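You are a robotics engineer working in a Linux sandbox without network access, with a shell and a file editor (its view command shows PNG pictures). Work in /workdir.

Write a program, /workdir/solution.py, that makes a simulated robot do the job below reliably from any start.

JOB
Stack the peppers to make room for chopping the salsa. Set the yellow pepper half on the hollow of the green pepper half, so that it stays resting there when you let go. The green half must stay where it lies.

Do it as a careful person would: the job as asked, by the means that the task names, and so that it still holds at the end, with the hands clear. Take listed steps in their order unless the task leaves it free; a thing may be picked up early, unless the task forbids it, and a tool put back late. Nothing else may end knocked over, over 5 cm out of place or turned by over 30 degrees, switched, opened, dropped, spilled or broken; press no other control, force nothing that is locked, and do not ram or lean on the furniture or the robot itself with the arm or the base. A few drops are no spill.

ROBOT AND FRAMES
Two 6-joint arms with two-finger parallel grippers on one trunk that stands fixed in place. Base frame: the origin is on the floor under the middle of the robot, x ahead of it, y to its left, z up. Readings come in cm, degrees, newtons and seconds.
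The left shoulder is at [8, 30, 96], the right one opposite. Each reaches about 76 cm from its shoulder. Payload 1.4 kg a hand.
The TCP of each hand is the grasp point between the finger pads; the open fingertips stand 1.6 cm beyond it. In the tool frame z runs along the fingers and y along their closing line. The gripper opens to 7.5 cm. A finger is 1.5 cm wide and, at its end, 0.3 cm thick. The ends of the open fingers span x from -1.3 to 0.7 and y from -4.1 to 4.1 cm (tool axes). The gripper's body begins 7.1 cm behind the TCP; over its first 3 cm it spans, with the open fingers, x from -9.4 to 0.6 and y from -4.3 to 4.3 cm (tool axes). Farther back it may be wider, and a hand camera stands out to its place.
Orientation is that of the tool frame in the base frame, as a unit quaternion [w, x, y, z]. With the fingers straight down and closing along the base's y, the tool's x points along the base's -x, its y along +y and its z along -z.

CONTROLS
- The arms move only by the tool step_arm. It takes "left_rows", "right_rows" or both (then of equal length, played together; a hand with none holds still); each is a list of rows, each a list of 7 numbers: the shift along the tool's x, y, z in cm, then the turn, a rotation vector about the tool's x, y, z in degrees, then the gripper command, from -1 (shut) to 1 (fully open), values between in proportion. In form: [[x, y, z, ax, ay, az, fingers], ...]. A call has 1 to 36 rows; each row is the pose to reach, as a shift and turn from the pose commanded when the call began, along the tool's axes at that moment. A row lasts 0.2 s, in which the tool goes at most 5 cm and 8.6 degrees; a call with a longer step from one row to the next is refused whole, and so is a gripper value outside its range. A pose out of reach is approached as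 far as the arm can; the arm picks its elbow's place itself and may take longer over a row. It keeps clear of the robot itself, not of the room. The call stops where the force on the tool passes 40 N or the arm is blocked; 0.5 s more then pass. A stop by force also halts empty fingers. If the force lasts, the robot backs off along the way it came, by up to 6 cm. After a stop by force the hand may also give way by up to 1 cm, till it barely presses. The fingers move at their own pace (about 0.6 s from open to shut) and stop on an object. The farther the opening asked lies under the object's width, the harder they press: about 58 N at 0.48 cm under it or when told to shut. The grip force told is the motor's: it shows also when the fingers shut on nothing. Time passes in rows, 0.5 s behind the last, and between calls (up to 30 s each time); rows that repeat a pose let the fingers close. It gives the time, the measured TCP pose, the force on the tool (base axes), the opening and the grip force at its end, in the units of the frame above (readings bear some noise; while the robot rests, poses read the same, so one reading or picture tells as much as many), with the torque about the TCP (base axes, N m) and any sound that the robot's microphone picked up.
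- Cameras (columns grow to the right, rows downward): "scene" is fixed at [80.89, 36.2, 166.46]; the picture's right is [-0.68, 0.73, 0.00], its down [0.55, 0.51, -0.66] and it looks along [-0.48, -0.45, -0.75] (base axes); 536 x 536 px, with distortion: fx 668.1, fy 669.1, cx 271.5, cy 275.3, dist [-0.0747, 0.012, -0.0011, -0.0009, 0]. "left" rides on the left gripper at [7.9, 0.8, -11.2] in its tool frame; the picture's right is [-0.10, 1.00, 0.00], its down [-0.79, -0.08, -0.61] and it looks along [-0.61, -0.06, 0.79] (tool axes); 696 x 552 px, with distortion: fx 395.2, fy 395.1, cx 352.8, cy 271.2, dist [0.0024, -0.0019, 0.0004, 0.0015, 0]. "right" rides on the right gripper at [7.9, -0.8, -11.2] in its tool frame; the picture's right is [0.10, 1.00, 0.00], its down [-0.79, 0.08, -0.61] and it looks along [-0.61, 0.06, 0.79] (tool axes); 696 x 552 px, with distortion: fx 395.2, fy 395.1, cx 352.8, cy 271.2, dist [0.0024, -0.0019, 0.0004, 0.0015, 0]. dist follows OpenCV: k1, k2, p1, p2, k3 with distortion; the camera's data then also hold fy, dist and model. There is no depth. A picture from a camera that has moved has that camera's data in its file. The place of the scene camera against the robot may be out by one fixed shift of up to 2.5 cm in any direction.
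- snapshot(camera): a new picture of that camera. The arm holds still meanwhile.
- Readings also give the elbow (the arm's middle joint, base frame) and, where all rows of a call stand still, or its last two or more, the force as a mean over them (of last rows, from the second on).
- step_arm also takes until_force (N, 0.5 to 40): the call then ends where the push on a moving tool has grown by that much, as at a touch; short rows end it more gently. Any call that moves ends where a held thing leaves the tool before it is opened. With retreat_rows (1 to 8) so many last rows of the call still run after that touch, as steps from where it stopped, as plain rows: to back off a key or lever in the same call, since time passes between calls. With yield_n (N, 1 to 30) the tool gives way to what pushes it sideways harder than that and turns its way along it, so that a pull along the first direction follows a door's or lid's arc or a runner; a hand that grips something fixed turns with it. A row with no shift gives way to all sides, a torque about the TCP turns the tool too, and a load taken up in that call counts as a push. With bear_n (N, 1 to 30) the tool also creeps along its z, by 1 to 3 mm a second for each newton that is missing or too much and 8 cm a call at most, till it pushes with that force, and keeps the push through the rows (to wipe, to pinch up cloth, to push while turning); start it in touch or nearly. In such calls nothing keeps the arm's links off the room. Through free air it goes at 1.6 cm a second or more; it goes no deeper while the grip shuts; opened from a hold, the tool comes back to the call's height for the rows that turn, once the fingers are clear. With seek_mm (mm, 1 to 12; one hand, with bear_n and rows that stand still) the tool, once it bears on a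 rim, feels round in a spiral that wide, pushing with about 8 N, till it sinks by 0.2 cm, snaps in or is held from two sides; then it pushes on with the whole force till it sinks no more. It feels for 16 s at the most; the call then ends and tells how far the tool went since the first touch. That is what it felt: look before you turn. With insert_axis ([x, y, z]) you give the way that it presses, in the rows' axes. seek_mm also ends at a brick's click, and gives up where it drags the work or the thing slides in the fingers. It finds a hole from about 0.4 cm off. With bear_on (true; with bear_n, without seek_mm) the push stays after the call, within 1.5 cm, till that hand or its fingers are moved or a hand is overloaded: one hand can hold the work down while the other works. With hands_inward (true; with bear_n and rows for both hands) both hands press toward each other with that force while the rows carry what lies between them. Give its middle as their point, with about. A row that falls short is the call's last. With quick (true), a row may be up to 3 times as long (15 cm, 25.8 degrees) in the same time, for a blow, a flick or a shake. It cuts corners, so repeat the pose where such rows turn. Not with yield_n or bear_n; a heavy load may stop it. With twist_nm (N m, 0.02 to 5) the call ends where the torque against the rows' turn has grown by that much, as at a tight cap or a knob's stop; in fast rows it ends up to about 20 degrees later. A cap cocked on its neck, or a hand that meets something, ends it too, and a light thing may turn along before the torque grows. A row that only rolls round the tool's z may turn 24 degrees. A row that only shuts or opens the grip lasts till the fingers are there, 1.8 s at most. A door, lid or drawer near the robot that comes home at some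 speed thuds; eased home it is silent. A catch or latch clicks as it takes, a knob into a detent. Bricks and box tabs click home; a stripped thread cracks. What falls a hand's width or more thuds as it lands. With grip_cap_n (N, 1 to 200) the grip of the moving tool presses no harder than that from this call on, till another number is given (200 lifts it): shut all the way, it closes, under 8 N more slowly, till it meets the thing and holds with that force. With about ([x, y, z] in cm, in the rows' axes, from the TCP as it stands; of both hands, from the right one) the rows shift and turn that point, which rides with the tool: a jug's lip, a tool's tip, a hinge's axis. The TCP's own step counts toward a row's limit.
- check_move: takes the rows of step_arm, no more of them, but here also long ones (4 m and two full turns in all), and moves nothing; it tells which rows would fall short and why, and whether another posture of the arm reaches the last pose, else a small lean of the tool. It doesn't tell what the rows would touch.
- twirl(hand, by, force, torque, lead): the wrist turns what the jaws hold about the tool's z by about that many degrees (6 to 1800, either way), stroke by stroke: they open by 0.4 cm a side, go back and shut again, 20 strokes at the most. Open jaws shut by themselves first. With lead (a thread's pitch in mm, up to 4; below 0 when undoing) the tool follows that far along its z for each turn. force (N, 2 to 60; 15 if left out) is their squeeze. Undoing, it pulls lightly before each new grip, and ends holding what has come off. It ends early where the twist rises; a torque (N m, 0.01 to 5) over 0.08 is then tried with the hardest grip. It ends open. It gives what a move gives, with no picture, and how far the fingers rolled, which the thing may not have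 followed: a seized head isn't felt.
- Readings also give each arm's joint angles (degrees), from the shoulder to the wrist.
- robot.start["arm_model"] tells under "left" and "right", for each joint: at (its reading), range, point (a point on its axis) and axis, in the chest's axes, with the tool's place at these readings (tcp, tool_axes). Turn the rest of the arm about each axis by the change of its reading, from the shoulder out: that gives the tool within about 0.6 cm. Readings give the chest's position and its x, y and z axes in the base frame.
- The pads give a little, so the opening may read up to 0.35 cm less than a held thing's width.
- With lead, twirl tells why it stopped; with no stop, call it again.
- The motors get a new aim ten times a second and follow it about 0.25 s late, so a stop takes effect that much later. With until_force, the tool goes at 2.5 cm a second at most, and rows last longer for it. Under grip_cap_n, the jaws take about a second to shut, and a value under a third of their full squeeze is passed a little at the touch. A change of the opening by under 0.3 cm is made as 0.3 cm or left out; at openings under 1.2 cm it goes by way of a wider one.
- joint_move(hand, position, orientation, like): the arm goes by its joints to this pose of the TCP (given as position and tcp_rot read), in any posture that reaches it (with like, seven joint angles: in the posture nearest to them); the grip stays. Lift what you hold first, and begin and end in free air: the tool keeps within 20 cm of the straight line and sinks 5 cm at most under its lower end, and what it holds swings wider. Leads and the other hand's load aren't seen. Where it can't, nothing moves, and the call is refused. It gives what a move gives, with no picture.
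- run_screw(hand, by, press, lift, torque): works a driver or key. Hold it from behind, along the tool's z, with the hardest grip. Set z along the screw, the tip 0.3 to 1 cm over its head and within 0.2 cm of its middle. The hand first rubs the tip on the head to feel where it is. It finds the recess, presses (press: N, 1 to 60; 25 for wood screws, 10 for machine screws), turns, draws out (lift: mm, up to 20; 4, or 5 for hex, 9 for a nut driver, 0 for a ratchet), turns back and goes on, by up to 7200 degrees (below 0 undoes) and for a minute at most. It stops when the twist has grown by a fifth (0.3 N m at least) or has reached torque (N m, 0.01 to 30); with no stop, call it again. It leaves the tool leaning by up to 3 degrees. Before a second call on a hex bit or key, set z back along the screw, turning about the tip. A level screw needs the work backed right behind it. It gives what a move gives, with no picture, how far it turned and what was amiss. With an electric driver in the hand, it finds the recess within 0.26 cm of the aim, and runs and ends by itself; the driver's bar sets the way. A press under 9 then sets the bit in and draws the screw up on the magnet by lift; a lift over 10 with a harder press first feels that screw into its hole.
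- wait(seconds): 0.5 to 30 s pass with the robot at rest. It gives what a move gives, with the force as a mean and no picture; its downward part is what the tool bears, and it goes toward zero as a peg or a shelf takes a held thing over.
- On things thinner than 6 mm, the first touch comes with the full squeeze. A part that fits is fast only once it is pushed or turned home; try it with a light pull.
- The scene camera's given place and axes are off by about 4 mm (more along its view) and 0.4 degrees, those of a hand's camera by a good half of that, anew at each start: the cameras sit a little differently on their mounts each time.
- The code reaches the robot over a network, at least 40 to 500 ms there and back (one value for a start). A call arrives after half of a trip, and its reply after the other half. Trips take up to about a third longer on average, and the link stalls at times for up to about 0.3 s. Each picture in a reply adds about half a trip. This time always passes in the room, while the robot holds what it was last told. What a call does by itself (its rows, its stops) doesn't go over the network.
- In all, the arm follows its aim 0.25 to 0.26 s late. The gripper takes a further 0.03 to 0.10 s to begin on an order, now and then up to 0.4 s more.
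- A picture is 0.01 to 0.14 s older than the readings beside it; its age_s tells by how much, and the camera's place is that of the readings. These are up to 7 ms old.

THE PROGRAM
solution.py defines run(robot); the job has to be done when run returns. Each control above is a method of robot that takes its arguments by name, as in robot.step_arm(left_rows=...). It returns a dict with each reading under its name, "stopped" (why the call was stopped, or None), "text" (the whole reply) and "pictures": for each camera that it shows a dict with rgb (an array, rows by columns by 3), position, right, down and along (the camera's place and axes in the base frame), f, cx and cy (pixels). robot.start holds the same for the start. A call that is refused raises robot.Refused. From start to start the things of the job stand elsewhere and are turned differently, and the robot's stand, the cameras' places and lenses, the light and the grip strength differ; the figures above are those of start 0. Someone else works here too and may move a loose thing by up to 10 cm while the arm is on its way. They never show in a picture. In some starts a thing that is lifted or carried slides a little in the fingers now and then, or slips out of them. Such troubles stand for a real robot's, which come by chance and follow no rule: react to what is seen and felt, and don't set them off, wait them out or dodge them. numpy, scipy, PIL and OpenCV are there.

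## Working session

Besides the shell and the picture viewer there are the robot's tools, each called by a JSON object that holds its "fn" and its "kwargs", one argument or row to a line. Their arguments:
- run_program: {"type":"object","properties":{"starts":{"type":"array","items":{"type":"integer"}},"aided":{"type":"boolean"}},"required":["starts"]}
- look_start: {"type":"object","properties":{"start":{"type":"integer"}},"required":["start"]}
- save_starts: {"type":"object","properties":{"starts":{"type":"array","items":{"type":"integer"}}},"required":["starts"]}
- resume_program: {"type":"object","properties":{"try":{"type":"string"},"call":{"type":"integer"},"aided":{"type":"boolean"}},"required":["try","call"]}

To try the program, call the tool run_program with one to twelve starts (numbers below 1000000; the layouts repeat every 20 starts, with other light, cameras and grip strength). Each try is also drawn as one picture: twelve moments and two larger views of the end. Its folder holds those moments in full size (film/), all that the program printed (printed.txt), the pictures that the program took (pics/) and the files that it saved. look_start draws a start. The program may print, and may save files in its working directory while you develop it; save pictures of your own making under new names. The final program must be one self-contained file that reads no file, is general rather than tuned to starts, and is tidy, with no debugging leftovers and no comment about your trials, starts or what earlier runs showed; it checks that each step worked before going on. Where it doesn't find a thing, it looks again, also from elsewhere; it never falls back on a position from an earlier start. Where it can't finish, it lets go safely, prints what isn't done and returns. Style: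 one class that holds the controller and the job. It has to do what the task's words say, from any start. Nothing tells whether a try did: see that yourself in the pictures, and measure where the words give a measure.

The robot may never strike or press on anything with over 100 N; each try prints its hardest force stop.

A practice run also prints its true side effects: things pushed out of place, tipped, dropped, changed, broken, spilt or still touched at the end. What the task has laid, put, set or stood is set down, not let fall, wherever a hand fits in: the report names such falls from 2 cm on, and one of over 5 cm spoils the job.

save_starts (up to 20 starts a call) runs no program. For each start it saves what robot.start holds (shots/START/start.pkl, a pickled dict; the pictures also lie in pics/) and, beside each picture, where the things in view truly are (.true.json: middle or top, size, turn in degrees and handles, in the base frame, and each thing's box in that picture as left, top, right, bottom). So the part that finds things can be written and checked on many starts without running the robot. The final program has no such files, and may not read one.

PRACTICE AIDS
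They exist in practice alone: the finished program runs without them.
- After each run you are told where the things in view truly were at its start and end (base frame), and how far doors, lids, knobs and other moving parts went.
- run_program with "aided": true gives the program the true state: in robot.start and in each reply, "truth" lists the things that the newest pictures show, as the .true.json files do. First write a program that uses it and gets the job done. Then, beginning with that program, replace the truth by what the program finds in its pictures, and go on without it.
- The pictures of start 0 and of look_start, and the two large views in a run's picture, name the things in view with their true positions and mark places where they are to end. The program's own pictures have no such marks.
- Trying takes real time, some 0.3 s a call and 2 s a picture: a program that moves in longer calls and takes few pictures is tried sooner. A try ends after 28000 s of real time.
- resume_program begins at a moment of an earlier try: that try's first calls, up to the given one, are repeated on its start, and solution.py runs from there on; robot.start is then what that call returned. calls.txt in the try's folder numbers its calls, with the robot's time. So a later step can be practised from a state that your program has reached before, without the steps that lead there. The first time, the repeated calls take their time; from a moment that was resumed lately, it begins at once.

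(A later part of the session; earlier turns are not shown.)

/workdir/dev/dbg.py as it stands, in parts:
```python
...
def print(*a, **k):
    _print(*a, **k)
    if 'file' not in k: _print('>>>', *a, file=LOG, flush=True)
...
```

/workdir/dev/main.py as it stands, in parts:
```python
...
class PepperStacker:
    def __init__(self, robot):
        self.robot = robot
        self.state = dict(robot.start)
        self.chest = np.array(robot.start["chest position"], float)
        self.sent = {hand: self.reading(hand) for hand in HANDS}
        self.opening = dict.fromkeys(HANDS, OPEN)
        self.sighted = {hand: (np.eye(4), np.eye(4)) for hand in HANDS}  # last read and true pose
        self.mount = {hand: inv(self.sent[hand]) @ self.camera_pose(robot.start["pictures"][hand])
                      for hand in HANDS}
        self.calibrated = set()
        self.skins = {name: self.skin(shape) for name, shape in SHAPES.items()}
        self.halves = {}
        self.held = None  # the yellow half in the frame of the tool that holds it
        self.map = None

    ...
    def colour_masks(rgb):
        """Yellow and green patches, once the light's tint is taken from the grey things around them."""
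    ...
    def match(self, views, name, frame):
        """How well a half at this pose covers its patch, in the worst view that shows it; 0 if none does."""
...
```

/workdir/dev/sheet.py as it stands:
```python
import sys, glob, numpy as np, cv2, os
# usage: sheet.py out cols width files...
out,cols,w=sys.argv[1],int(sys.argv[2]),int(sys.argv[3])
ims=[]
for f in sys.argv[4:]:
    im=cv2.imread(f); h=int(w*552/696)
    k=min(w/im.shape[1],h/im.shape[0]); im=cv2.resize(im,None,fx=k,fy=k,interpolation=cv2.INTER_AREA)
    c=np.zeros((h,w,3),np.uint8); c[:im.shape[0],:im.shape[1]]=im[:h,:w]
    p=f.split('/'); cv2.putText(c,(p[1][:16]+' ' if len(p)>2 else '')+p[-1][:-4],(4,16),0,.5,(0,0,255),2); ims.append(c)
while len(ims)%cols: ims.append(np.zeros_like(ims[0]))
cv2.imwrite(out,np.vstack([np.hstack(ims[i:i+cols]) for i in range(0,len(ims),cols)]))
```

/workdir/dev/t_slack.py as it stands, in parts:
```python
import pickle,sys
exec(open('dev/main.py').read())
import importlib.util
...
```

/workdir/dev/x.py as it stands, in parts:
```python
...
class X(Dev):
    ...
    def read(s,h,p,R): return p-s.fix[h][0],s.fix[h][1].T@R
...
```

{"fn": "run_program", "kwargs": {
  "starts": [0,2,3,6,7,10,12,14,16,17,18,19],
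  "aided": true
}}

```text
start 0: the program ran to its end; ended at 148 s after 60 calls; force stops 0; side effects: none; picture: runs/019_start0/film.png
truly, at the start (base frame, cm): yellow pepper half middle [50.3, 12.1, 91.5], turned -176.0 degrees; green pepper half middle [52.2, -13.9, 91.8], turned -53.0 degrees; kitchen scale middle [54.0, -72.0, 90.9], turned -86.0 degrees
truly, at the end (base frame, cm): yellow pepper half middle [51.9, -13.6, 94.6], turned -74.0 degrees; green pepper half middle [52.3, -13.8, 91.8], turned -53.0 degrees; kitchen scale tare button middle [45.8, -78.1, 91.9], slid to -0.0 (shut 0.0, open 0.2); kitchen scale middle [54.0, -72.0, 90.9], turned -86.0 degrees; top pan unit pan drawer middle [54.6, -70.4, 77.0], slid to 0.0 (shut 0.0, open 47.5)
truly, parts that move: top pan unit pan drawer slides from 0 (shut) to 475 (open) mm: 0 at the start, 0 to 0 on the way, 0 at the end; kitchen scale tare button slides from 0 (shut) to 2 (open) mm: -0 at the start, -0 to -0 on the way, -0 at the end
The yellow half rests on the hollow of the green half.

start 2: the program ran to its end; ended at 97 s after 39 calls; force stops 0; side effects: none; picture: runs/019_start2/film.png
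truly, at the start (base frame, cm): yellow pepper half middle [59.3, 23.6, 91.5], turned -118.0 degrees; green pepper half middle [57.1, 0.5, 91.8], turned 46.0 degrees; left middle cupboard door middle [39.9, 32.2, 50.5], turned to 0.0 degrees (shut 0.0, open 108.0); right middle cupboard door middle [39.9, -12.6, 50.5], turned to 0.0 degrees (shut 0.0, open 108.0); teaspoon middle [51.0, 70.0, 90.7], turned -82.0 degrees
truly, at the end (base frame, cm): yellow pepper half middle [56.2, 1.1, 94.7], turned -121.0 degrees; green pepper half middle [57.1, 0.5, 91.8], turned 45.0 degrees; teaspoon middle [51.0, 70.0, 90.7], turned -82.0 degrees; kitchen scale tare button middle [50.8, -78.1, 91.9], slid to -0.0 (shut 0.0, open 0.2); pastry brush middle [59.0, 72.0, 90.6], turned -75.0 degrees; kitchen scale middle [59.0, -72.0, 90.9], turned -86.0 degrees
truly, parts that move: left middle cupboard door turns from 0 (shut) to 108 (open) degrees: 0 at the start, 0 to 0 on the way, 0 at the end; right middle cupboard door turns from 0 (shut) to 108 (open) degrees: 0 at the start, 0 to 0 on the way, 0 at the end; kitchen scale tare button slides from 0 (shut) to 2 (open) mm: -0 at the start, -0 to -0 on the way, -0 at the end
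The yellow half rests on the hollow of the green half.

start 3: the program ran to its end; ended at 69 s after 29 calls; force stops 0; side effects: none; picture: runs/019_start3/film.png
truly, at the start (base frame, cm): yellow pepper half middle [67.0, 7.4, 91.5], turned -58.0 degrees; green pepper half middle [54.4, -10.9, 91.8], turned -76.0 degrees; teaspoon middle [61.0, 55.0, 90.7], turned -82.0 degrees; right middle cupboard door middle [49.9, -27.6, 50.5], turned to 0.0 degrees (shut 0.0, open 108.0); left middle cupboard door middle [49.9, 17.2, 50.5], turned to 0.0 degrees (shut 0.0, open 108.0); stock cube middle [82.9, -24.4, 92.3], turned -90.0 degrees; pepper bowl middle [83.7, -30.8, 93.7], turned -90.0 degrees
truly, at the end (base frame, cm): yellow pepper half middle [52.6, 5.0, 91.5], turned -55.0 degrees; green pepper half middle [54.4, -10.9, 91.8], turned -76.0 degrees; tomato middle [87.2, -7.1, 94.1]; spring onion middle [88.1, -8.3, 92.3], turned -162.0 degrees; teaspoon middle [61.0, 55.0, 90.7], turned -82.0 degrees; sea bream middle [91.2, 4.8, 92.0]; spring onion middle [88.5, -10.6, 92.2], turned -159.0 degrees; tomato middle [90.8, -3.5, 93.9]; red pepper half middle [84.6, -18.5, 93.4], turned -87.0 degrees; spring onion middle [89.7, -12.0, 92.2], turned -152.0 degrees; sea bream middle [92.5, 14.0, 91.9]; stock cube middle [82.9, -24.4, 92.3], turned -90.0 degrees; baking dish middle [94.5, 9.6, 93.1], turned -82.0 degrees; left middle cupboard door middle [49.9, 17.2, 50.5], turned to 0.0 degrees (shut 0.0, open 108.0)
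truly, parts that move: right middle cupboard door turns from 0 (shut) to 108 (open) degrees: 0 at the start, 0 to 0 on the way, 0 at the end; left middle cupboard door turns from 0 (shut) to 108 (open) degrees: 0 at the start, 0 to 0 on the way, 0 at the end
CRASH RuntimeError('the yellow half has moved')

start 6: the program ran to its end; ended at 57 s after 27 calls; force stops 0; side effects: none; picture: runs/019_start6/film.png
truly, at the start (base frame, cm): yellow pepper half middle [42.1, 14.8, 91.5], turned -91.0 degrees; green pepper half middle [50.8, -10.8, 91.8], turned -83.0 degrees; kitchen scale middle [54.0, -72.0, 90.9], turned -86.0 degrees
truly, at the end (base frame, cm): yellow pepper half middle [50.6, -10.3, 94.6], turned -129.0 degrees; green pepper half middle [50.8, -10.8, 91.8], turned -83.0 degrees; teaspoon middle [46.0, 70.0, 90.7], turned -82.0 degrees; kitchen scale tare button middle [45.8, -78.1, 91.9], slid to -0.0 (shut 0.0, open 0.2); pastry brush middle [54.0, 72.0, 90.6], turned -75.0 degrees; kitchen scale middle [54.0, -72.0, 90.9], turned -86.0 degrees; top pan unit pan drawer middle [54.6, -70.4, 77.0], slid to 0.0 (shut 0.0, open 47.5)
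truly, parts that move: top pan unit pan drawer slides from 0 (shut) to 475 (open) mm: 0 at the start, 0 to 0 on the way, 0 at the end; kitchen scale tare button slides from 0 (shut) to 2 (open) mm: -0 at the start, -0 to -0 on the way, -0 at the end
The yellow half rests on the hollow of the green half.

start 7: the program ran to its end; ended at 59 s after 28 calls; force stops 0; side effects: none; picture: runs/019_start7/film.png
truly, at the start (base frame, cm): yellow pepper half middle [50.8, 6.8, 91.5], turned 162.0 degrees; green pepper half middle [48.7, -7.5, 91.8], turned 12.0 degrees; kitchen scale tare button middle [45.8, -83.1, 91.9], slid to -0.0 (shut 0.0, open 0.2); pastry brush middle [54.0, 67.0, 90.6], turned -75.0 degrees; kitchen scale middle [54.0, -77.0, 90.9], turned -86.0 degrees
truly, at the end (base frame, cm): yellow pepper half middle [48.6, -6.9, 94.7], turned -158.0 degrees; green pepper half middle [48.7, -7.5, 91.8], turned 12.0 degrees; kitchen scale tare button middle [45.8, -83.1, 91.9], slid to -0.0 (shut 0.0, open 0.2); kitchen scale middle [54.0, -77.0, 90.9], turned -86.0 degrees
truly, parts that move: kitchen scale tare button slides from 0 (shut) to 2 (open) mm: -0 at the start, -0 to -0 on the way, -0 at the end
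The yellow half rests on the hollow of the green half.

start 10: the program ran to its end; ended at 25 s after 11 calls; force stops 0; side effects: none; picture: runs/019_start10/film.png
truly, at the start (base frame, cm): yellow pepper half middle [49.0, 8.3, 91.5], turned 105.0 degrees; green pepper half middle [47.8, -17.4, 91.8], turned -148.0 degrees; kitchen scale middle [54.0, -72.0, 90.9], turned -86.0 degrees; teaspoon middle [46.0, 70.0, 90.7], turned -82.0 degrees
truly, at the end (base frame, cm): yellow pepper half middle [49.0, 8.3, 91.5], turned 105.0 degrees; green pepper half middle [47.8, -17.4, 91.8], turned -148.0 degrees; spring onion middle [73.1, 6.7, 92.3], turned -162.0 degrees; tomato middle [72.2, 7.9, 94.1]; red pepper half middle [69.6, -3.5, 93.4], turned -87.0 degrees; spring onion middle [73.5, 4.4, 92.2], turned -159.0 degrees; spring onion middle [74.7, 3.0, 92.2], turned -152.0 degrees; stock cube middle [67.9, -9.4, 92.3], turned -90.0 degrees; tomato middle [75.8, 11.5, 93.9]; chopping board middle [74.8, -5.0, 90.9], turned -78.0 degrees; sea bream middle [76.2, 19.8, 92.0]; teaspoon middle [46.0, 70.0, 90.7], turned -82.0 degrees; paprika bowl middle [74.6, -9.3, 93.7], turned -90.0 degrees; pepper bowl middle [68.7, -15.8, 93.7], turned -90.0 degrees; peeled onion middle [82.3, 1.9, 94.6], turned -90.0 degrees; baking dish middle [79.5, 24.6, 93.1], turned -82.0 degrees
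truly, parts that move: top pan unit pan drawer slides from 0 (shut) to 475 (open) mm: 0 at the start, 0 to 0 on the way, 0 at the end
CRASH RuntimeError('the yellow half has moved')

start 12: the program ran to its end; ended at 99 s after 49 calls; force stops 0; side effects: none; picture: runs/019_start12/film.png
truly, at the start (base frame, cm): yellow pepper half middle [57.4, 0.7, 91.5], turned 103.0 degrees; green pepper half middle [46.4, -3.3, 91.8], turned 71.0 degrees; teaspoon middle [51.0, 65.0, 90.7], turned -82.0 degrees; left middle cupboard door middle [39.9, 27.2, 50.5], turned to 0.0 degrees (shut 0.0, open 108.0); right middle cupboard door middle [39.9, -17.6, 50.5], turned to 0.0 degrees (shut 0.0, open 108.0); pepper bowl middle [73.7, -20.8, 93.7], turned -90.0 degrees; stock cube middle [72.9, -14.4, 92.3], turned -90.0 degrees
truly, at the end (base frame, cm): yellow pepper half middle [45.7, -2.9, 94.7], turned 71.0 degrees; green pepper half middle [46.2, -3.2, 91.8], turned 71.0 degrees; teaspoon middle [51.0, 65.0, 90.7], turned -82.0 degrees; pastry brush middle [59.0, 67.0, 90.6], turned -75.0 degrees; kitchen scale tare button middle [50.8, -83.1, 91.9], slid to -0.0 (shut 0.0, open 0.2); kitchen scale middle [59.0, -77.0, 90.9], turned -86.0 degrees
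truly, parts that move: left middle cupboard door turns from 0 (shut) to 108 (open) degrees: 0 at the start, 0 to 0 on the way, 0 at the end; right middle cupboard door turns from 0 (shut) to 108 (open) degrees: 0 at the start, 0 to 0 on the way, 0 at the end; kitchen scale tare button slides from 0 (shut) to 2 (open) mm: -0 at the start, -0 to -0 on the way, -0 at the end
The yellow half rests on the hollow of the green half.

start 14: the program ran to its end; ended at 70 s after 35 calls; force stops 0; side effects: none; picture: runs/019_start14/film.png
truly, at the start (base frame, cm): yellow pepper half middle [51.2, 9.0, 91.5], turned -146.0 degrees; green pepper half middle [45.3, -18.6, 91.8], turned -85.0 degrees; teaspoon middle [46.0, 65.0, 90.7], turned -82.0 degrees; pastry brush middle [54.0, 67.0, 90.6], turned -75.0 degrees; kitchen scale middle [54.0, -77.0, 90.9], turned -86.0 degrees
truly, at the end (base frame, cm): yellow pepper half middle [45.1, -17.7, 94.7], turned -147.0 degrees; green pepper half middle [45.3, -18.6, 91.8], turned -86.0 degrees; teaspoon middle [46.0, 65.0, 90.7], turned -82.0 degrees; pastry brush middle [54.0, 67.0, 90.6], turned -75.0 degrees; kitchen scale tare button middle [45.8, -83.1, 91.9], slid to -0.0 (shut 0.0, open 0.2); kitchen scale middle [54.0, -77.0, 90.9], turned -86.0 degrees
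truly, parts that move: kitchen scale tare button slides from 0 (shut) to 2 (open) mm: -0 at the start, -0 to -0 on the way, -0 at the end
The yellow half rests on the hollow of the green half.

start 16: the program ran to its end; ended at 88 s after 50 calls; force stops 0; side effects: none; picture: runs/019_start16/film.png
truly, at the start (base frame, cm): yellow pepper half middle [51.1, 10.7, 91.5], turned 75.0 degrees; green pepper half middle [50.8, -19.3, 91.8], turned 94.0 degrees; right middle cupboard door middle [44.9, -22.6, 50.5], turned to 0.0 degrees (shut 0.0, open 108.0); left middle cupboard door middle [44.9, 22.2, 50.5], turned to 0.0 degrees (shut 0.0, open 108.0)
truly, at the end (base frame, cm): yellow pepper half middle [50.0, -19.3, 94.7], turned 100.0 degrees; green pepper half middle [50.8, -19.2, 91.8], turned 93.0 degrees; pastry brush middle [64.0, 62.0, 90.6], turned -75.0 degrees
truly, parts that move: right middle cupboard door turns from 0 (shut) to 108 (open) degrees: 0 at the start, 0 to 0 on the way, 0 at the end; left middle cupboard door turns from 0 (shut) to 108 (open) degrees: 0 at the start, 0 to 0 on the way, 0 at the end
The yellow half rests on the hollow of the green half.

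start 17: the program ran to its end; ended at 45 s after 21 calls; force stops 0; side effects: yellow pepper is still touched; picture: runs/019_start17/film.png
truly, at the start (base frame, cm): yellow pepper half middle [57.8, 15.0, 91.5], turned 69.0 degrees; green pepper half middle [49.7, -11.1, 91.8], turned 130.0 degrees; left middle cupboard door middle [44.9, 32.2, 50.5], turned to 0.0 degrees (shut 0.0, open 108.0); right middle cupboard door middle [44.9, -12.6, 50.5], turned to 0.0 degrees (shut 0.0, open 108.0)
truly, at the end (base frame, cm): yellow pepper half middle [57.9, 15.0, 96.0], turned 70.0 degrees; green pepper half middle [49.7, -11.1, 91.8], turned 130.0 degrees; tomato middle [82.2, 7.9, 94.1]; spring onion middle [83.1, 6.7, 92.3], turned -162.0 degrees; spring onion middle [83.5, 4.4, 92.2], turned -159.0 degrees; tomato middle [85.8, 11.5, 93.9]; sea bream middle [86.2, 19.8, 92.0]; red pepper half middle [79.6, -3.5, 93.4], turned -87.0 degrees; spring onion middle [84.7, 3.0, 92.2], turned -152.0 degrees; stock cube middle [77.9, -9.4, 92.3], turned -90.0 degrees; sea bream middle [87.5, 29.0, 91.9]; baking dish middle [89.5, 24.6, 93.1], turned -82.0 degrees; chopping board middle [84.8, -5.0, 90.9], turned -78.0 degrees; paprika bowl middle [84.6, -9.3, 93.7], turned -90.0 degrees; peeled onion middle [92.3, 1.9, 94.6], turned -90.0 degrees; top sea bream middle [93.7, 22.6, 92.8]
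truly, parts that move: left middle cupboard door turns from 0 (shut) to 108 (open) degrees: 0 at the start, 0 to 0 on the way, 0 at the end; right middle cupboard door turns from 0 (shut) to 108 (open) degrees: 0 at the start, 0 to 0 on the way, 0 at the end
CRASH RuntimeError('the yellow half is not in the fingers')

start 18: the program ran to its end; ended at 106 s after 39 calls; force stops 0; side effects: none; picture: runs/019_start18/film.png
truly, at the start (base frame, cm): yellow pepper half middle [63.2, 7.2, 91.5], turned -56.0 degrees; green pepper half middle [50.2, -21.4, 91.8], turned -145.0 degrees; teaspoon middle [61.0, 55.0, 90.7], turned -82.0 degrees; pastry brush middle [69.0, 57.0, 90.6], turned -75.0 degrees; left middle cupboard door middle [49.9, 17.2, 50.5], turned to 0.0 degrees (shut 0.0, open 108.0); right middle cupboard door middle [49.9, -27.6, 50.5], turned to 0.0 degrees (shut 0.0, open 108.0)
truly, at the end (base frame, cm): yellow pepper half middle [51.9, 7.0, 91.5], turned -64.0 degrees; teaspoon middle [61.0, 55.0, 90.7], turned -82.0 degrees; tomato middle [87.2, -7.1, 94.1]; spring onion middle [88.1, -8.3, 92.3], turned -162.0 degrees; sea bream middle [91.2, 4.8, 92.0]; tomato middle [90.8, -3.5, 93.9]; spring onion middle [88.5, -10.6, 92.2], turned -159.0 degrees; sea bream middle [92.5, 14.0, 91.9]; red pepper half middle [84.6, -18.5, 93.4], turned -87.0 degrees; spring onion middle [89.7, -12.0, 92.2], turned -152.0 degrees; baking dish middle [94.5, 9.6, 93.1], turned -82.0 degrees; stock cube middle [82.9, -24.4, 92.3], turned -90.0 degrees
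truly, parts that move: left middle cupboard door turns from 0 (shut) to 108 (open) degrees: 0 at the start, 0 to 0 on the way, 0 at the end; right middle cupboard door turns from 0 (shut) to 108 (open) degrees: 0 at the start, 0 to 0 on the way, 0 at the end
CRASH RuntimeError('the yellow half has moved')

start 19: the program ran to its end; ended at 52 s after 29 calls; force stops 0; side effects: none; picture: runs/019_start19/film.png
truly, at the start (base frame, cm): yellow pepper half middle [48.1, 1.3, 91.5], turned 58.0 degrees; green pepper half middle [43.8, -14.6, 91.8], turned 164.0 degrees; teaspoon middle [46.0, 65.0, 90.7], turned -82.0 degrees; pastry brush middle [54.0, 67.0, 90.6], turned -75.0 degrees
truly, at the end (base frame, cm): yellow pepper half middle [43.5, -14.7, 94.7], turned 38.0 degrees; green pepper half middle [43.7, -14.7, 91.8], turned 164.0 degrees; teaspoon middle [46.0, 65.0, 90.7], turned -82.0 degrees; pastry brush middle [54.0, 67.0, 90.6], turned -75.0 degrees; kitchen scale tare button middle [45.8, -83.1, 91.9], slid to -0.0 (shut 0.0, open 0.2); kitchen scale middle [54.0, -77.0, 90.9], turned -86.0 degrees
truly, parts that move: kitchen scale tare button slides from 0 (shut) to 2 (open) mm: -0 at the start, -0 to -0 on the way, -0 at the end
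The yellow half rests on the hollow of the green half.
```

```bash
cd /workdir && cut -c1-190 runs/019_start3/log.txt; echo; cut -c1-190 runs/019_start10/log.txt | tail -14
```

```text
[1|1.9]   mv l 6 tool [39.68 30.37 96.05] lag [-0.16  0.   -0.61] gap 7.5 0.0 F [-0.2, 0.6, -2.2] 
[2|5.1]   mv l 13 tool [ 26.01  49.93 101.94] lag [ 0.02 -0.07 -0.05] gap 7.5 0.1 F [2.8, 0.5, 1.2] 
[3|7.0]   mv r 6 tool [ 39.78 -30.18  95.89] lag [-0.05 -0.02 -0.64] gap 7.5 0.0 F [-1.0, 0.4, -2.9] 
[4|10.3]   mv r 13 tool [ 25.9  -49.94 101.68] lag [-0.09  0.06 -0.31] gap 7.5 0.0 F [1.2, -0.7, 0.7] 
[5|10.3] search green True ['s'] mid [ 52.87 -11.13  91.8 ] yaw -77 tilt 0 iou [0.94] | TRUE [54.4, -10.9, 91.8] -76.0 0
[5|10.3] search yellow True ['s'] mid [65.5   7.11 91.5 ] yaw 106 tilt 0 iou [0.94] | TRUE [67.0, 7.4, 91.5] -58.0 0
[5|10.3] PLAN left draw ypr [-94.52  -0.    40.  ] slack 1.9 (array([50.47,  4.11, 90.  ]), 105)
[7|21.6]   mv l 35 tool [58.49  8.42 99.62] lag [-0.2   0.46  0.33] gap 7.5 0.1 F [-4.7, 3.6, -1.2] 
[8|21.6]   look left 665 fix [-1.04  0.19 -0.41] [ 3.31  1.72 -2.73] mount [  7.92   0.88 -11.05]
[8|21.6] search yellow True ['l'] mid [65.66  7.3  91.5 ] yaw -59 tilt 0 iou [0.96] | TRUE [67.0, 7.4, 91.5] -58.0 0
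[8|21.6] PLAN left draw ypr [-97.24   0.    40.  ] slack 2.0 (array([50.66,  4.3 , 90.  ]), -59)
[9|26.4]   mv l 4 tool [57.44  8.48 99.11] lag [-0.21  0.33  0.23] gap 2.35 0.1 F [-4.2, 4.1, -0.9] 
[10|28.7]   mv l 8 tool [60.21  7.94 94.99] lag [-0.18 -0.13  0.69] gap 2.35 0.2 F [-4.0, 1.9, 0.8] 
[11|29.6]   mv l 1 tool [60.31  8.29 94.3 ] lag [-0.04 -0.23  0.47] gap 2.35 0.0 F [-4.7, 1.8, -0.7] 
[12|29.6]   look left 447 fix [-1.16 -0.07 -0.49] [ 3.33  1.42 -2.98] mount [  7.92   0.88 -11.05]
[12|29.6] track yellow True ['l'] mid [65.69  7.31 91.5 ] yaw -58 tilt 0 iou [0.96] | TRUE [67.0, 7.4, 91.5] -58.0 0
[13|31.8]   mv l 4 tool [62.11  8.08 92.27] lag [-0.03 -0.27  0.52] gap 2.35 0.1 F [-10.0, 6.3, -1.6] 
[14|31.8]   look left 369 fix [-1.18 -0.09 -0.46] [ 3.31  1.51 -3.1 ] mount [  7.92   0.88 -11.05]
[14|31.8] track yellow True ['l'] mid [65.74  7.35 91.5 ] yaw -58 tilt 0 iou [0.96] | TRUE [67.0, 7.4, 91.5] -58.0 0
[15|34.3]   mv l 4 tool [62.11  8.06 92.35] lag [-0.01 -0.27  0.57] gap 1.45 0.8 F [-5.4, 2.3, -0.8] 
[16|39.1]   mv l 21 tool [47.33  5.31 92.15] lag [ 0.24  0.15 -0.47] gap 1.45 0.1 F [3.9, -2.5, 0.9] 
[17|40.8]   mv l 4 tool [47.38  5.31 92.19] lag [ 0.29  0.15 -0.43] gap 2.35 0.3 F [3.2, -2.3, -0.9] 
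[18|43.0]   mv l 8 tool [43.68  5.79 97.38] lag [ 0.1   0.05 -0.94] gap 2.35 0.1 F [1.9, 0.1, -2.6] 
[19|43.0]   look left 366 fix [-0.99  0.25 -0.44] [ 4.01  1.24 -2.79] mount [  7.92   0.88 -11.05]
[21|52.0]   mv l 35 tool [ 24.73  50.06 101.56] lag [-0.27 -0.19  0.01] gap 7.5 0.1 F [-1.2, -4.0, -3.8] 
[22|52.0] track green True ['l', 's'] mid [ 52.86 -11.03  91.8 ] yaw -76 tilt 0 iou [0.   0.94] | TRUE [54.4, -10.9, 91.8] -76.0 0
[22|52.0] track yellow True ['l', 's'] mid [51.25  4.9  91.56] yaw -52 tilt 2 iou [0.96 0.92] | TRUE [52.6, 5.0, 91.5] -55.0 0
[22|52.0] PLAN right stack ypr [ 41.05 -35.     0.  ] slack 1.6 
[24|61.2]   mv r 27 tool [49.    2.5  99.89] lag [ 0.15 -0.29  0.36] gap 7.5 0.0 F [-10.3, -7.1, -5.3] 
[25|61.2]   look right 371 fix [-1.15 -0.31 -0.32] [-2.55 -1.03 -0.17] mount [  7.52  -0.76 -10.65]
[25|61.2] search yellow True ['r'] mid [51.31  4.98 91.5 ] yaw -59 tilt 0 iou [0.89] | TRUE [52.6, 5.0, 91.5] -55.0 0
[25|61.2] PLAN right stack ypr [ 31.45 -40.    -0.  ] slack 2.2 
[26|66.6]   mv r 8 tool [50.95  4.84 95.77] lag [ 0.12 -0.22  0.73] gap 7.5 0.1 F [2.8, 1.6, 2.5] 
[27|66.6]   look right 431 fix [-1.23 -0.33 -0.45] [-2.57 -0.83 -0.21] mount [  7.52  -0.76 -10.65]
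[27|66.6] track yellow True ['r'] mid [51.26  4.94 91.5 ] yaw -57 tilt 0 iou [0.87] | TRUE [52.6, 5.0, 91.5] -55.0 0
[28|69.2]   mv r 5 tool [50.84  4.8  92.14] lag [ 0.02 -0.15  0.47] gap 7.5 0.0 F [-8.7, -8.0, -2.7] 
[29|69.2]   look right 284 fix [-1.24 -0.32 -0.41] [-2.53 -0.84 -0.23] mount [  7.52  -0.76 -10.65]
[29|69.2] track yellow False ['r'] mid [51.26  4.94 91.5 ] yaw -57 tilt 0 iou [0.83] | TRUE [52.6, 5.0, 91.5] -55.0 0
>>> CRASH RuntimeError('the yellow half has moved') 

[3|7.0] search yellow True ['s'] mid [50.07  8.37 91.5 ] yaw 118 tilt 0 iou [0.92] | TRUE [49.0, 8.3, 91.5] 105.0 0
[3|7.0] PLAN right stack ypr [ 24.89 -40.     0.  ] slack 1.9 
[5|16.8]   mv r 28 tool [46.86  6.7  99.61] lag [ 0.06 -0.14  0.38] gap 7.5 0.1 F [-4.3, -4.4, -2.7] 
[6|16.8]   look right 324 fix [ 1.23 -0.76 -0.72] [-3.45  0.69  0.7 ] mount [  7.69  -0.83 -11.04]
[6|16.8] search yellow True ['r'] mid [49.98  8.31 91.5 ] yaw 107 tilt 0 iou [0.88] | TRUE [49.0, 8.3, 91.5] 105.0 0
[6|16.8] PLAN right stack ypr [ 17.2 -40.    0. ] slack 2.2 
[7|21.7]   mv r 6 tool [49.32  8.04 95.22] lag [-0.23 -0.3   0.21] gap 7.5 0.1 F [-3.8, -5.1, -2.2] 
[8|21.7]   look right 310 fix [ 1.23 -0.79 -0.82] [-3.59  0.65  0.8 ] mount [  7.69  -0.83 -11.04]
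[8|21.7] track yellow True ['r'] mid [50.06  8.25 91.5 ] yaw 105 tilt 0 iou [0.88] | TRUE [49.0, 8.3, 91.5] 105.0 0
[9|23.7]   mv r 4 tool [49.91  8.43 92.86] lag [-0.01 -0.01  0.67] gap 7.5 0.1 F [0.5, 0.8, 1.8] 
[10|24.5]   mv r 1 tool [49.73  8.29 92.37] lag [0.03 0.14 0.64] gap 7.5 0.1 F [0.3, -0.1, 1.6] 
[11|24.5]   look right 178 fix [ 1.27 -0.81 -0.89] [-3.55  0.55  0.67] mount [  7.69  -0.83 -11.04]
[11|24.5] track yellow False ['r'] mid [50.06  8.25 91.5 ] yaw 105 tilt 0 iou [0.72] | TRUE [49.0, 8.3, 91.5] 105.0 0
>>> CRASH RuntimeError('the yellow half has moved') 
```

```bash
cd /workdir && cut -c1-190 runs/019_start17/log.txt | tail -12; echo; grep -v ' mv ' runs/019_start18/log.txt | cut -c1-190; ls runs/019_start{3,10,17,18}/v*.jpg | tr '\n' ' '
```

```text
[14|35.5]   mv l 5 tool [57.23 16.96 92.22] lag [-0.04 -0.14  0.63] gap 7.5 0.0 F [1.8, -0.8, 1.8] 
[15|35.5]   look left 157 fix [-0.35  1.39  0.56] [ 1.1  -2.3   0.66] mount [  7.45   0.74 -10.42]
[15|35.5] track yellow True ['l'] mid [57.69 16.85 91.5 ] yaw 70 tilt 0 iou [0.92] | TRUE [57.8, 15.0, 91.5] 69.0 0
[16|38.8]   mv l 4 tool [57.23 16.96 92.15] lag [-0.03 -0.12  0.6 ] gap 6.27 9.0 F [-2.2, 0.6, 1.7] 
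[17|38.8]   look left 176 fix [-0.34  1.43  0.59] [ 1.08 -2.31  0.65] mount [  7.45   0.74 -10.42]
[17|38.8] track yellow True ['l'] mid [56.97 17.03 91.77] yaw 72 tilt 5 iou [0.91] | TRUE [57.8, 15.0, 91.5] 70.0 0
[18|41.9]   mv l 6 tool [56.9  17.09 94.23] lag [-0.37 -0.03 -1.58] gap 6.27 9.5 F [-0.3, -0.6, -4.3] 
[19|43.4]   mv l 3 tool [57.31 17.04 96.86] lag [-0.3   0.01 -1.12] gap 6.27 9.2 F [8.4, -1.9, 0.9] 
[20|44.4]   mv l 1 tool [57.27 17.04 96.66] lag [-0.27  0.05 -0.87] gap 6.27 9.6 F [5.4, -1.3, 1.0] 
[21|44.4]   look left 273 fix [-0.36  1.43  0.54] [ 1.23 -2.18  0.73] mount [  7.45   0.74 -10.42]
[21|44.4] track yellow False ['l'] mid [56.97 17.07 96.21] yaw 72 tilt 5 iou [0.92] | TRUE [57.9, 15.0, 96.0] 70.0 0
>>> CRASH RuntimeError('the yellow half is not in the fingers') 

[5|11.1] search green True ['s'] mid [ 49.87 -23.42  91.8 ] yaw -144 tilt 0 iou [0.91] | TRUE [50.2, -21.4, 91.8] -145.0 0
[5|11.1] search yellow True ['s'] mid [62.79  5.11 91.5 ] yaw 113 tilt 0 iou [0.92] | TRUE [63.2, 7.2, 91.5] -56.0 0
[5|11.1] PLAN right draw ypr [-63.5   0.   40. ] slack 1.8 (array([50.84, -0.85, 90.  ]), 111)
[8|21.8]   look right 218 fix [-0.15 -2.22 -1.09] [-3.03  1.93 -1.26] mount [  8.14  -0.9  -11.76]
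[8|21.8] search yellow True ['r'] mid [63.03  4.89 91.5 ] yaw -148 tilt 0 iou [0.89] | TRUE [63.2, 7.2, 91.5] -56.0 0
[8|21.8] PLAN left draw ypr [-124.58    0.     40.  ] slack 3.0 (array([54.03, 10.89, 90.  ]), -148)
[13|42.9]   look left 375 fix [-0.56 -1.74  0.23] [ 1.   -0.7   0.51] mount [  7.97   0.74 -11.23]
[13|42.9] search yellow True ['l'] mid [63.02  5.34 91.5 ] yaw -57 tilt 0 iou [0.96] | TRUE [63.2, 7.2, 91.5] -56.0 0
[13|42.9] PLAN left draw ypr [-84.42  -0.    40.  ] slack 1.6 (array([48.02,  2.34, 90.  ]), -57)
[15|49.3]   look left 432 fix [-0.67 -1.88  0.37] [ 1.01 -1.09  0.12] mount [  7.97   0.74 -11.23]
[15|49.3] search yellow True ['l'] mid [63.03  5.25 91.5 ] yaw -56 tilt 0 iou [0.96] | TRUE [63.2, 7.2, 91.5] -56.0 0
[15|49.3] PLAN left draw ypr [-94.86   0.    40.  ] slack 2.7 (array([51.03,  5.25, 90.  ]), -56)
[19|58.9]   look left 235 fix [-0.74 -1.99  0.21] [ 1.06 -0.81  0.09] mount [  7.97   0.74 -11.23]
[19|58.9] track yellow True ['l'] mid [63.03  5.28 91.5 ] yaw -56 tilt 0 iou [0.96] | TRUE [63.2, 7.2, 91.5] -56.0 0
[21|61.1]   look left 251 fix [-0.67 -1.92  0.25] [ 0.93 -0.98  0.13] mount [  7.97   0.74 -11.23]
[21|61.1] track yellow True ['l'] mid [63.   5.3 91.5] yaw -56 tilt 0 iou [0.96] | TRUE [63.2, 7.2, 91.5] -56.0 0
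[26|67.3]   look left 235 fix [-0.7  -1.95  0.33] [ 0.99 -1.03  0.18] mount [  7.97   0.74 -11.23]
[26|67.3] track yellow True ['l'] mid [63.08  5.36 91.5 ] yaw -56 tilt 0 iou [0.95] | TRUE [63.2, 7.2, 91.5] -56.0 0
[31|79.0]   look left 190 fix [-0.63 -1.74  0.33] [ 0.93 -1.32  0.1 ] mount [  7.97   0.74 -11.23]
[34|88.8] track green True ['l', 's'] mid [ 49.88 -23.48  91.8 ] yaw -139 tilt 0 iou [0.   0.89] | TRUE [50.2, -21.4, 91.8] -145.0 0
[34|88.8] track yellow True ['l', 's'] mid [51.59  5.24 91.63] yaw -51 tilt 2 iou [0.94 0.9 ] | TRUE [51.9, 7.0, 91.5] -64.0 0
[34|88.8] PLAN right stack ypr [ 38.73 -35.     0.  ] slack 1.2 
[37|99.1]   look right 276 fix [-0.19 -2.55 -0.9 ] [-3.15  1.17 -1.32] mount [  8.14  -0.9  -11.76]
[37|99.1] search yellow True ['r'] mid [51.67  5.24 91.5 ] yaw -70 tilt 0 iou [0.9] | TRUE [51.9, 7.0, 91.5] -64.0 0
[37|99.1] PLAN right stack ypr [ 20.09 -40.    -0.  ] slack 1.8 
[39|105.0]   look right 278 fix [-0.18 -2.53 -0.87] [-3.11  1.2  -1.08] mount [  8.14  -0.9  -11.76]
[39|105.0] track yellow False ['r'] mid [51.67  5.24 91.5 ] yaw -70 tilt 0 iou [0.83] | TRUE [51.9, 7.0, 91.5] -64.0 0
>>> CRASH RuntimeError('the yellow half has moved') 
runs/019_start10/v003.jpg runs/019_start10/v006.jpg runs/019_start10/v008.jpg runs/019_start10/v011.jpg runs/019_start17/v005.jpg runs/019_start17/v007.jpg runs/019_start17/v009.jpg runs/019_start17/v013.jpg runs/019_start17/v015.jpg runs/019_start17/v017.jpg runs/019_start17/v021.jpg runs/019_start18/v005.jpg runs/019_start18/v008.jpg runs/019_start18/v013.jpg runs/019_start18/v015.jpg runs/019_start18/v019.jpg runs/019_start18/v021.jpg runs/019_start18/v026.jpg runs/019_start18/v034.jpg runs/019_start18/v037.jpg runs/019_start18/v039.jpg runs/019_start3/v005.jpg runs/019_start3/v008.jpg runs/019_start3/v012.jpg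 runs/019_start3/v014.jpg runs/019_start3/v022.jpg runs/019_start3/v025.jpg runs/019_start3/v027.jpg runs/019_start3/v029.jpg 
```

```bash
cd /workdir && python3 dev/sheet.py dev/s.png 3 560 runs/019_start3/v025.jpg runs/019_start3/v029.jpg runs/019_start10/v006.jpg runs/019_start10/v011.jpg runs/019_start17/v021.jpg runs/019_start18/v039.jpg
```

```text
(no output)
```

View /workdir/dev/s.png

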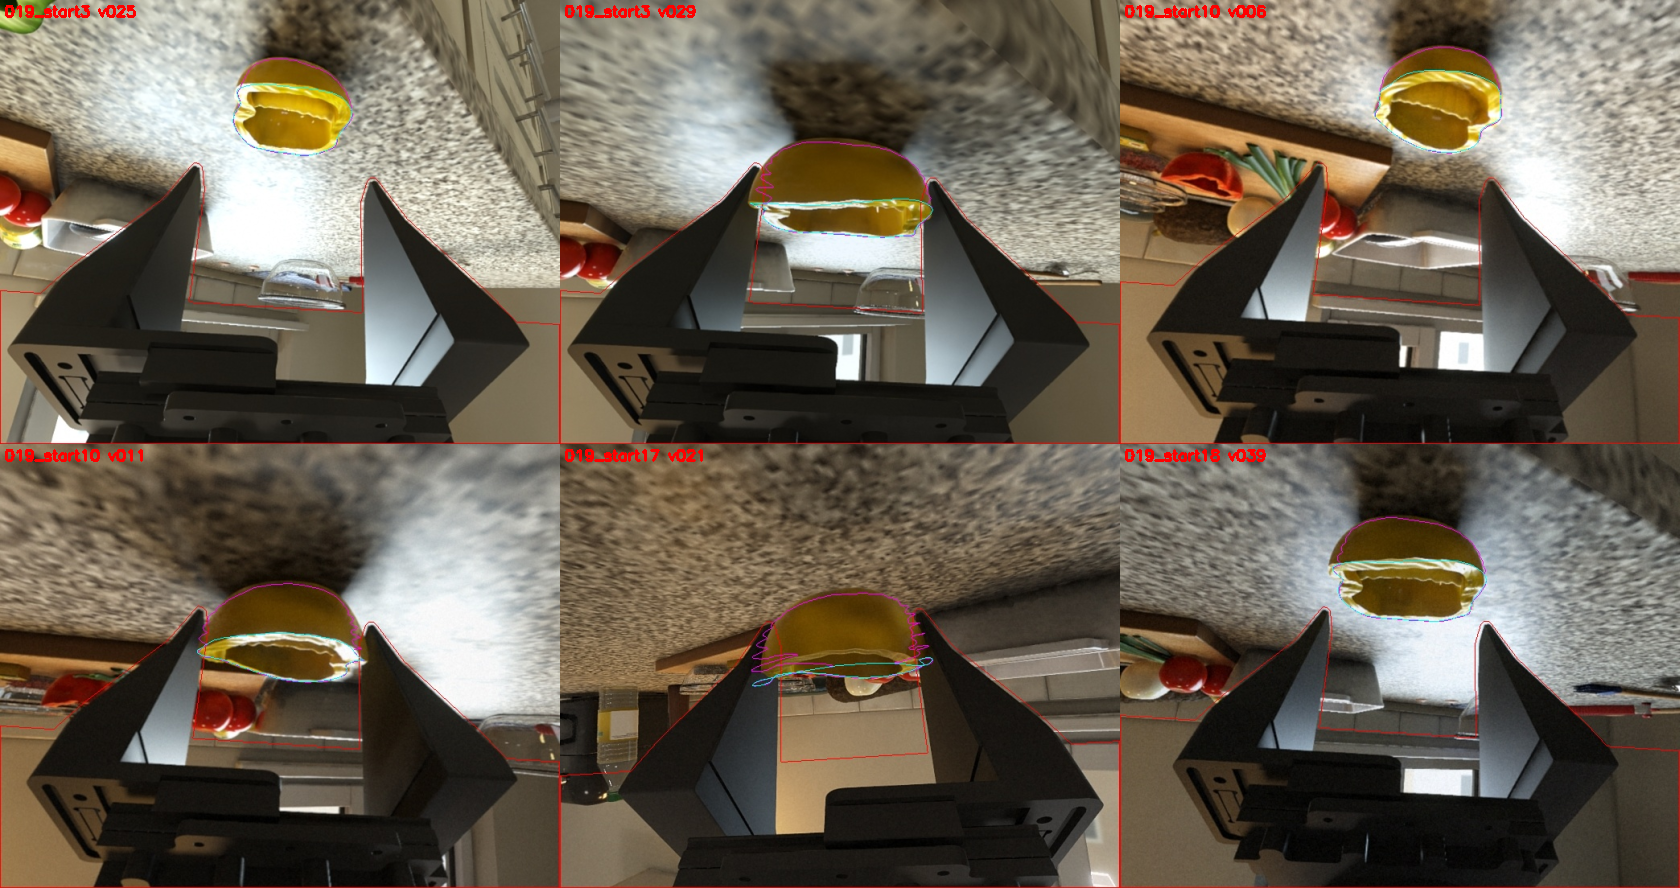

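```bash
cd /workdir && cat > dev/t_mask.py <<'EOF'
import pickle,sys
exec(open('dev/main.py').read())
ims=[]
for a in sys.argv[1:]:
    d,n=a.split(':'); st,log=pickle.load(open(f'runs/{d}/log.pkl','rb')); rep=log[int(n)-1][2]
    (c,p),=rep['pictures'].items(); rgb=p['rgb']; m=PepperStacker.colour_masks(rgb); im=rgb.copy()
    for k,col in (('yellow',(255,0,255)),('green',(0,255,255))): cv2.drawContours(im,cv2.findContours(np.uint8(m[k]),0,1)[0],-1,col)
    ys,xs=np.nonzero(m['yellow']); lab=ndimage.label(m['yellow'])[0]; b=np.bincount(lab.ravel())[1:].argmax()+1; cy,cx=ndimage.center_of_mass(lab==b)
    w=170 if c!='scene' else 60
    im=cv2.getRectSubPix(im,(2*w,int(1.5*w)),(cx,cy)); im=cv2.resize(im,(510,382),interpolation=cv2.INTER_LINEAR); cv2.putText(im,a,(3,14),0,.5,(255,0,0),1); ims.append(im)
while len(ims)%3: ims.append(ims[0]*0)
cv2.imwrite('dev/s.png',np.vstack([np.hstack(ims[i:i+3]) for i in range(0,len(ims),3)])[...,::-1])
EOF
python3 dev/t_mask.py 019_start3:25 019_start3:29 019_start10:6 019_start10:11 019_start17:15 019_start17:17 019_start17:21 019_start18:39 019_start18:8
cat > dev/err.py <<'EOF'
import re,sys,numpy as np
np.set_printoptions(precision=2,suppress=True)
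for d in sys.argv[1:]:
    print(d); ref=None
    for l in open(d+'/log.txt'):
        m=re.match(r"\[(\d+)\|.*(track|search) (\w+) (\w+) (\[.*\]) mid \[(.*?)\] yaw (\S+) tilt (\S+) iou (\[.*?\]) \| TRUE \[(.*?)\] (\S+) (\S+)",l)
        if 'PLAN' in l or '>>>' in l: print('   ',l.strip()[:150])
        if not m: continue
        e=np.array(m[6].split(),float)-np.array(m[10].split(','),float)
        if ref is None: ref=e*[1,1,0]
        print('  ',m[1],m[2][0],m[3][0],m[4][0],m[5],'err',e-ref,'dyaw',(float(m[7])-float(m[11])+180)%360-180,'tilt',m[8],m[12],m[9],'true',m[10])
EOF
python3 dev/err.py runs/019_start{0,2}
```

```text
runs/019_start0
   3 s g T ['s'] err [0. 0. 0.] dyaw 1.0 tilt 0 0 [0.96] true 52.2, -13.9, 91.8
   3 s y T ['s'] err [0.24 0.48 0.  ] dyaw 1.0 tilt 0 0 [0.94] true 50.3, 12.1, 91.5
    [3|7.5] PLAN left shift ypr [-85.25 -35.     0.  ] slack 3.0 (array([40.86,  6.57, 90.  ]), -55)
   6 s y T ['l'] err [0.22 0.43 0.  ] dyaw 2.0 tilt 0 0 [0.97] true 50.3, 12.1, 91.5
    [6|19.3] PLAN left shift ypr [-84.04 -30.     0.  ] slack 2.6 (array([40.84,  3.51, 90.  ]), -74)
   8 t y T ['l'] err [0.22 0.43 0.  ] dyaw 1.0 tilt 0 0 [0.97] true 50.3, 12.1, 91.5
   10 t y T ['l'] err [0.2 0.5 0. ] dyaw 0.0 tilt 0 0 [0.98] true 50.3, 12.1, 91.5
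   12 t y T ['l'] err [ 0.21 -0.03 -0.31] dyaw -1.0 tilt 3 0 [0.98] true 50.3, 12.1, 91.5
   15 t y T ['l'] err [ 0.2  -0.16 -0.31] dyaw 0.0 tilt 3 0 [0.98] true 50.3, 12.1, 96.2
   18 t y T ['l'] err [ 1.29  0.54 -0.55] dyaw -2.0 tilt 1 1 [0.95] true 40.4, 3.2, 96.4
   26 t g T ['l', 's'] err [0.08 0.07 0.  ] dyaw 1.0 tilt 0 0 [0.95 0.95] true 52.2, -13.9, 91.8
   26 t y T ['l', 's'] err [ 0.23  0.31 -0.21] dyaw 0.0 tilt 7 0 [0.94 0.93] true 40.2, 3.1, 91.5
    [26|61.5] PLAN right stack ypr [ 14.28 -25.     0.  ] slack 3.4
   29 s y T ['r'] err [0.18 0.39 0.  ] dyaw 2.0 tilt 0 0 [0.93] true 40.2, 3.1, 91.5
    [29|71.3] PLAN right stack ypr [ 16.09 -25.     0.  ] slack 3.6
   32 t y T ['r'] err [0.18 0.4  0.  ] dyaw 0.0 tilt 0 0 [0.93] true 40.2, 3.1, 91.5
   34 t y T ['r'] err [0.21 0.38 0.  ] dyaw -1.0 tilt 0 0 [0.94] true 40.2, 3.1, 91.5
   36 t y T ['r'] err [ 0.68  0.4  -0.43] dyaw -2.0 tilt 2 0 [0.97] true 40.3, 3.2, 91.5
   39 t y T ['r'] err [ 0.98  0.49 -0.46] dyaw -5.0 tilt 4 0 [0.96] true 40.3, 3.2, 96.4
   41 t y T ['r'] err [ 1.13  0.38 -0.75] dyaw -3.0 tilt 8 1 [0.94] true 51.2, -13.7, 96.6
   41 t g T ['r'] err [0.16 0.22 0.  ] dyaw 3.0 tilt 0 0 [0.87] true 52.2, -13.9, 91.8
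   43 t y T ['r'] err [ 1.03  0.39 -0.69] dyaw -1.0 tilt 8 1 [0.94] true 51.7, -14.0, 96.3
   43 t g T ['r'] err [0.15 0.22 0.  ] dyaw 5.0 tilt 0 0 [0.85] true 52.2, -13.9, 91.8
   51 t g F ['r', 's'] err [0.05 0.12 0.  ] dyaw 5.0 tilt 0 0 [0.85 0.81] true 52.3, -13.8, 91.8
   51 s g F ['r', 's'] err [0.05 0.12 0.  ] dyaw 5.0 tilt 0 0 [0.85 0.81] true 52.3, -13.8, 91.8
   51 t y T ['r', 's'] err [ 0.31  0.14 -0.22] dyaw 2.0 tilt 8 9 [0.95 0.91] true 51.9, -13.6, 94.6
   54 t g F ['r', 's'] err [0.05 0.12 0.  ] dyaw 5.0 tilt 0 0 [0.83 0.81] true 52.3, -13.8, 91.8
   54 s g F ['r', 's'] err [0.05 0.12 0.  ] dyaw 5.0 tilt 0 0 [0.83 0.81] true 52.3, -13.8, 91.8
   54 t y T ['r', 's'] err [ 0.32  0.11 -0.23] dyaw 2.0 tilt 8 9 [0.94 0.91] true 51.9, -13.6, 94.6
   57 t g F ['r', 's'] err [0.05 0.12 0.  ] dyaw 5.0 tilt 0 0 [0.85 0.81] true 52.3, -13.8, 91.8
   57 s g F ['r', 's'] err [0.05 0.12 0.  ] dyaw 5.0 tilt 0 0 [0.85 0.81] true 52.3, -13.8, 91.8
   57 t y T ['r', 's'] err [ 0.32  0.11 -0.23] dyaw 2.0 tilt 8 9 [0.94 0.91] true 51.9, -13.6, 94.6
   60 t g T ['l', 's'] err [-0.01 -0.03  0.  ] dyaw 5.0 tilt 0 0 [0.91 0.89] true 52.3, -13.8, 91.8
   60 t y T ['l', 's'] err [ 0.27  0.05 -0.17] dyaw 0.0 tilt 9 9 [0.97 0.91] true 51.9, -13.6, 94.6
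    >>> The yellow half rests on the hollow of the green half.
runs/019_start2
   5 s g T ['s'] err [0. 0. 0.] dyaw -2.0 tilt 0 0 [0.89] true 57.1, 0.5, 91.8
   5 s y T ['s'] err [ 0.19 -0.23  0.  ] dyaw -2.0 tilt 0 0 [0.96] true 59.3, 23.6, 91.5
    [5|10.9] PLAN left stack ypr [-29.5 -40.    0. ] slack 3.6
   7 s y T ['l'] err [ 0.13 -0.33  0.  ] dyaw 0.0 tilt 0 0 [0.96] true 59.3, 23.6, 91.5
    [7|18.7] PLAN left stack ypr [-28.44 -45.     0.  ] slack 4.3
   10 t y T ['l'] err [ 0.03 -0.25  0.  ] dyaw 1.0 tilt 0 0 [0.95] true 59.3, 23.6, 91.5
   12 t y T ['l'] err [-0.08 -0.31  0.  ] dyaw -1.0 tilt 0 0 [0.93] true 59.3, 23.6, 91.5
   14 t y T ['l'] err [ 0.82 -0.7  -0.28] dyaw -3.0 tilt 4 0 [0.93] true 59.3, 23.5, 91.5
   17 t y T ['l'] err [ 1.08 -0.87 -0.54] dyaw -4.0 tilt 4 0 [0.97] true 59.4, 23.5, 96.2
   19 t y T ['l'] err [ 1.21 -0.78 -0.59] dyaw -5.0 tilt 4 1 [0.97] true 55.7, 1.5, 96.3
   19 t g T ['l'] err [ 0.25 -0.11  0.  ] dyaw -1.0 tilt 0 0 [0.89] true 57.1, 0.5, 91.8
   21 t y T ['l'] err [ 1.18 -0.74 -0.6 ] dyaw -6.0 tilt 3 1 [0.97] true 55.8, 1.4, 96.0
   21 t g T ['l'] err [ 0.27 -0.15  0.  ] dyaw 1.0 tilt 0 0 [0.9] true 57.1, 0.5, 91.8
   30 t g F ['l', 's'] err [ 0.27 -0.15  0.  ] dyaw 2.0 tilt 0 0 [0.94 0.76] true 57.1, 0.5, 91.8
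   30 s g F ['l', 's'] err [ 0.27 -0.15  0.  ] dyaw 2.0 tilt 0 0 [0.94 0.76] true 57.1, 0.5, 91.8
   30 t y T ['l', 's'] err [ 0.42 -0.12 -0.24] dyaw 3.0 tilt 10 12 [0.95 0.87] true 56.2, 1.1, 94.7
   33 t g F ['r', 's'] err [ 0.27 -0.15  0.  ] dyaw 2.0 tilt 0 0 [0.87 0.76] true 57.1, 0.5, 91.8
   33 s g F ['r', 's'] err [ 0.27 -0.15  0.  ] dyaw 2.0 tilt 0 0 [0.87 0.76] true 57.1, 0.5, 91.8
   33 t y T ['r', 's'] err [ 0.31 -0.19 -0.17] dyaw 7.0 tilt 12 12 [0.89 0.88] true 56.2, 1.1, 94.7
   36 t g F ['r', 's'] err [ 0.27 -0.15  0.  ] dyaw 2.0 tilt 0 0 [0.88 0.76] true 57.1, 0.5, 91.8
   36 s g F ['r', 's'] err [ 0.27 -0.15  0.  ] dyaw 2.0 tilt 0 0 [0.88 0.76] true 57.1, 0.5, 91.8
   36 t y T ['r', 's'] err [ 0.32 -0.23 -0.15] dyaw 8.0 tilt 11 12 [0.9  0.88] true 56.2, 1.1, 94.7
   39 t g F ['l', 's'] err [ 0.27 -0.15  0.  ] dyaw 2.0 tilt 0 0 [0.95 0.76] true 57.1, 0.5, 91.8
   39 s g T ['l', 's'] err [ 0.23 -0.02  0.  ] dyaw 7.0 tilt 0 0 [0.91 0.83] true 57.1, 0.5, 91.8
   39 t y T ['l', 's'] err [ 0.3  -0.21 -0.27] dyaw 7.0 tilt 11 12 [0.94 0.88] true 56.2, 1.1, 94.7
    >>> The yellow half rests on the hollow of the green half.
```

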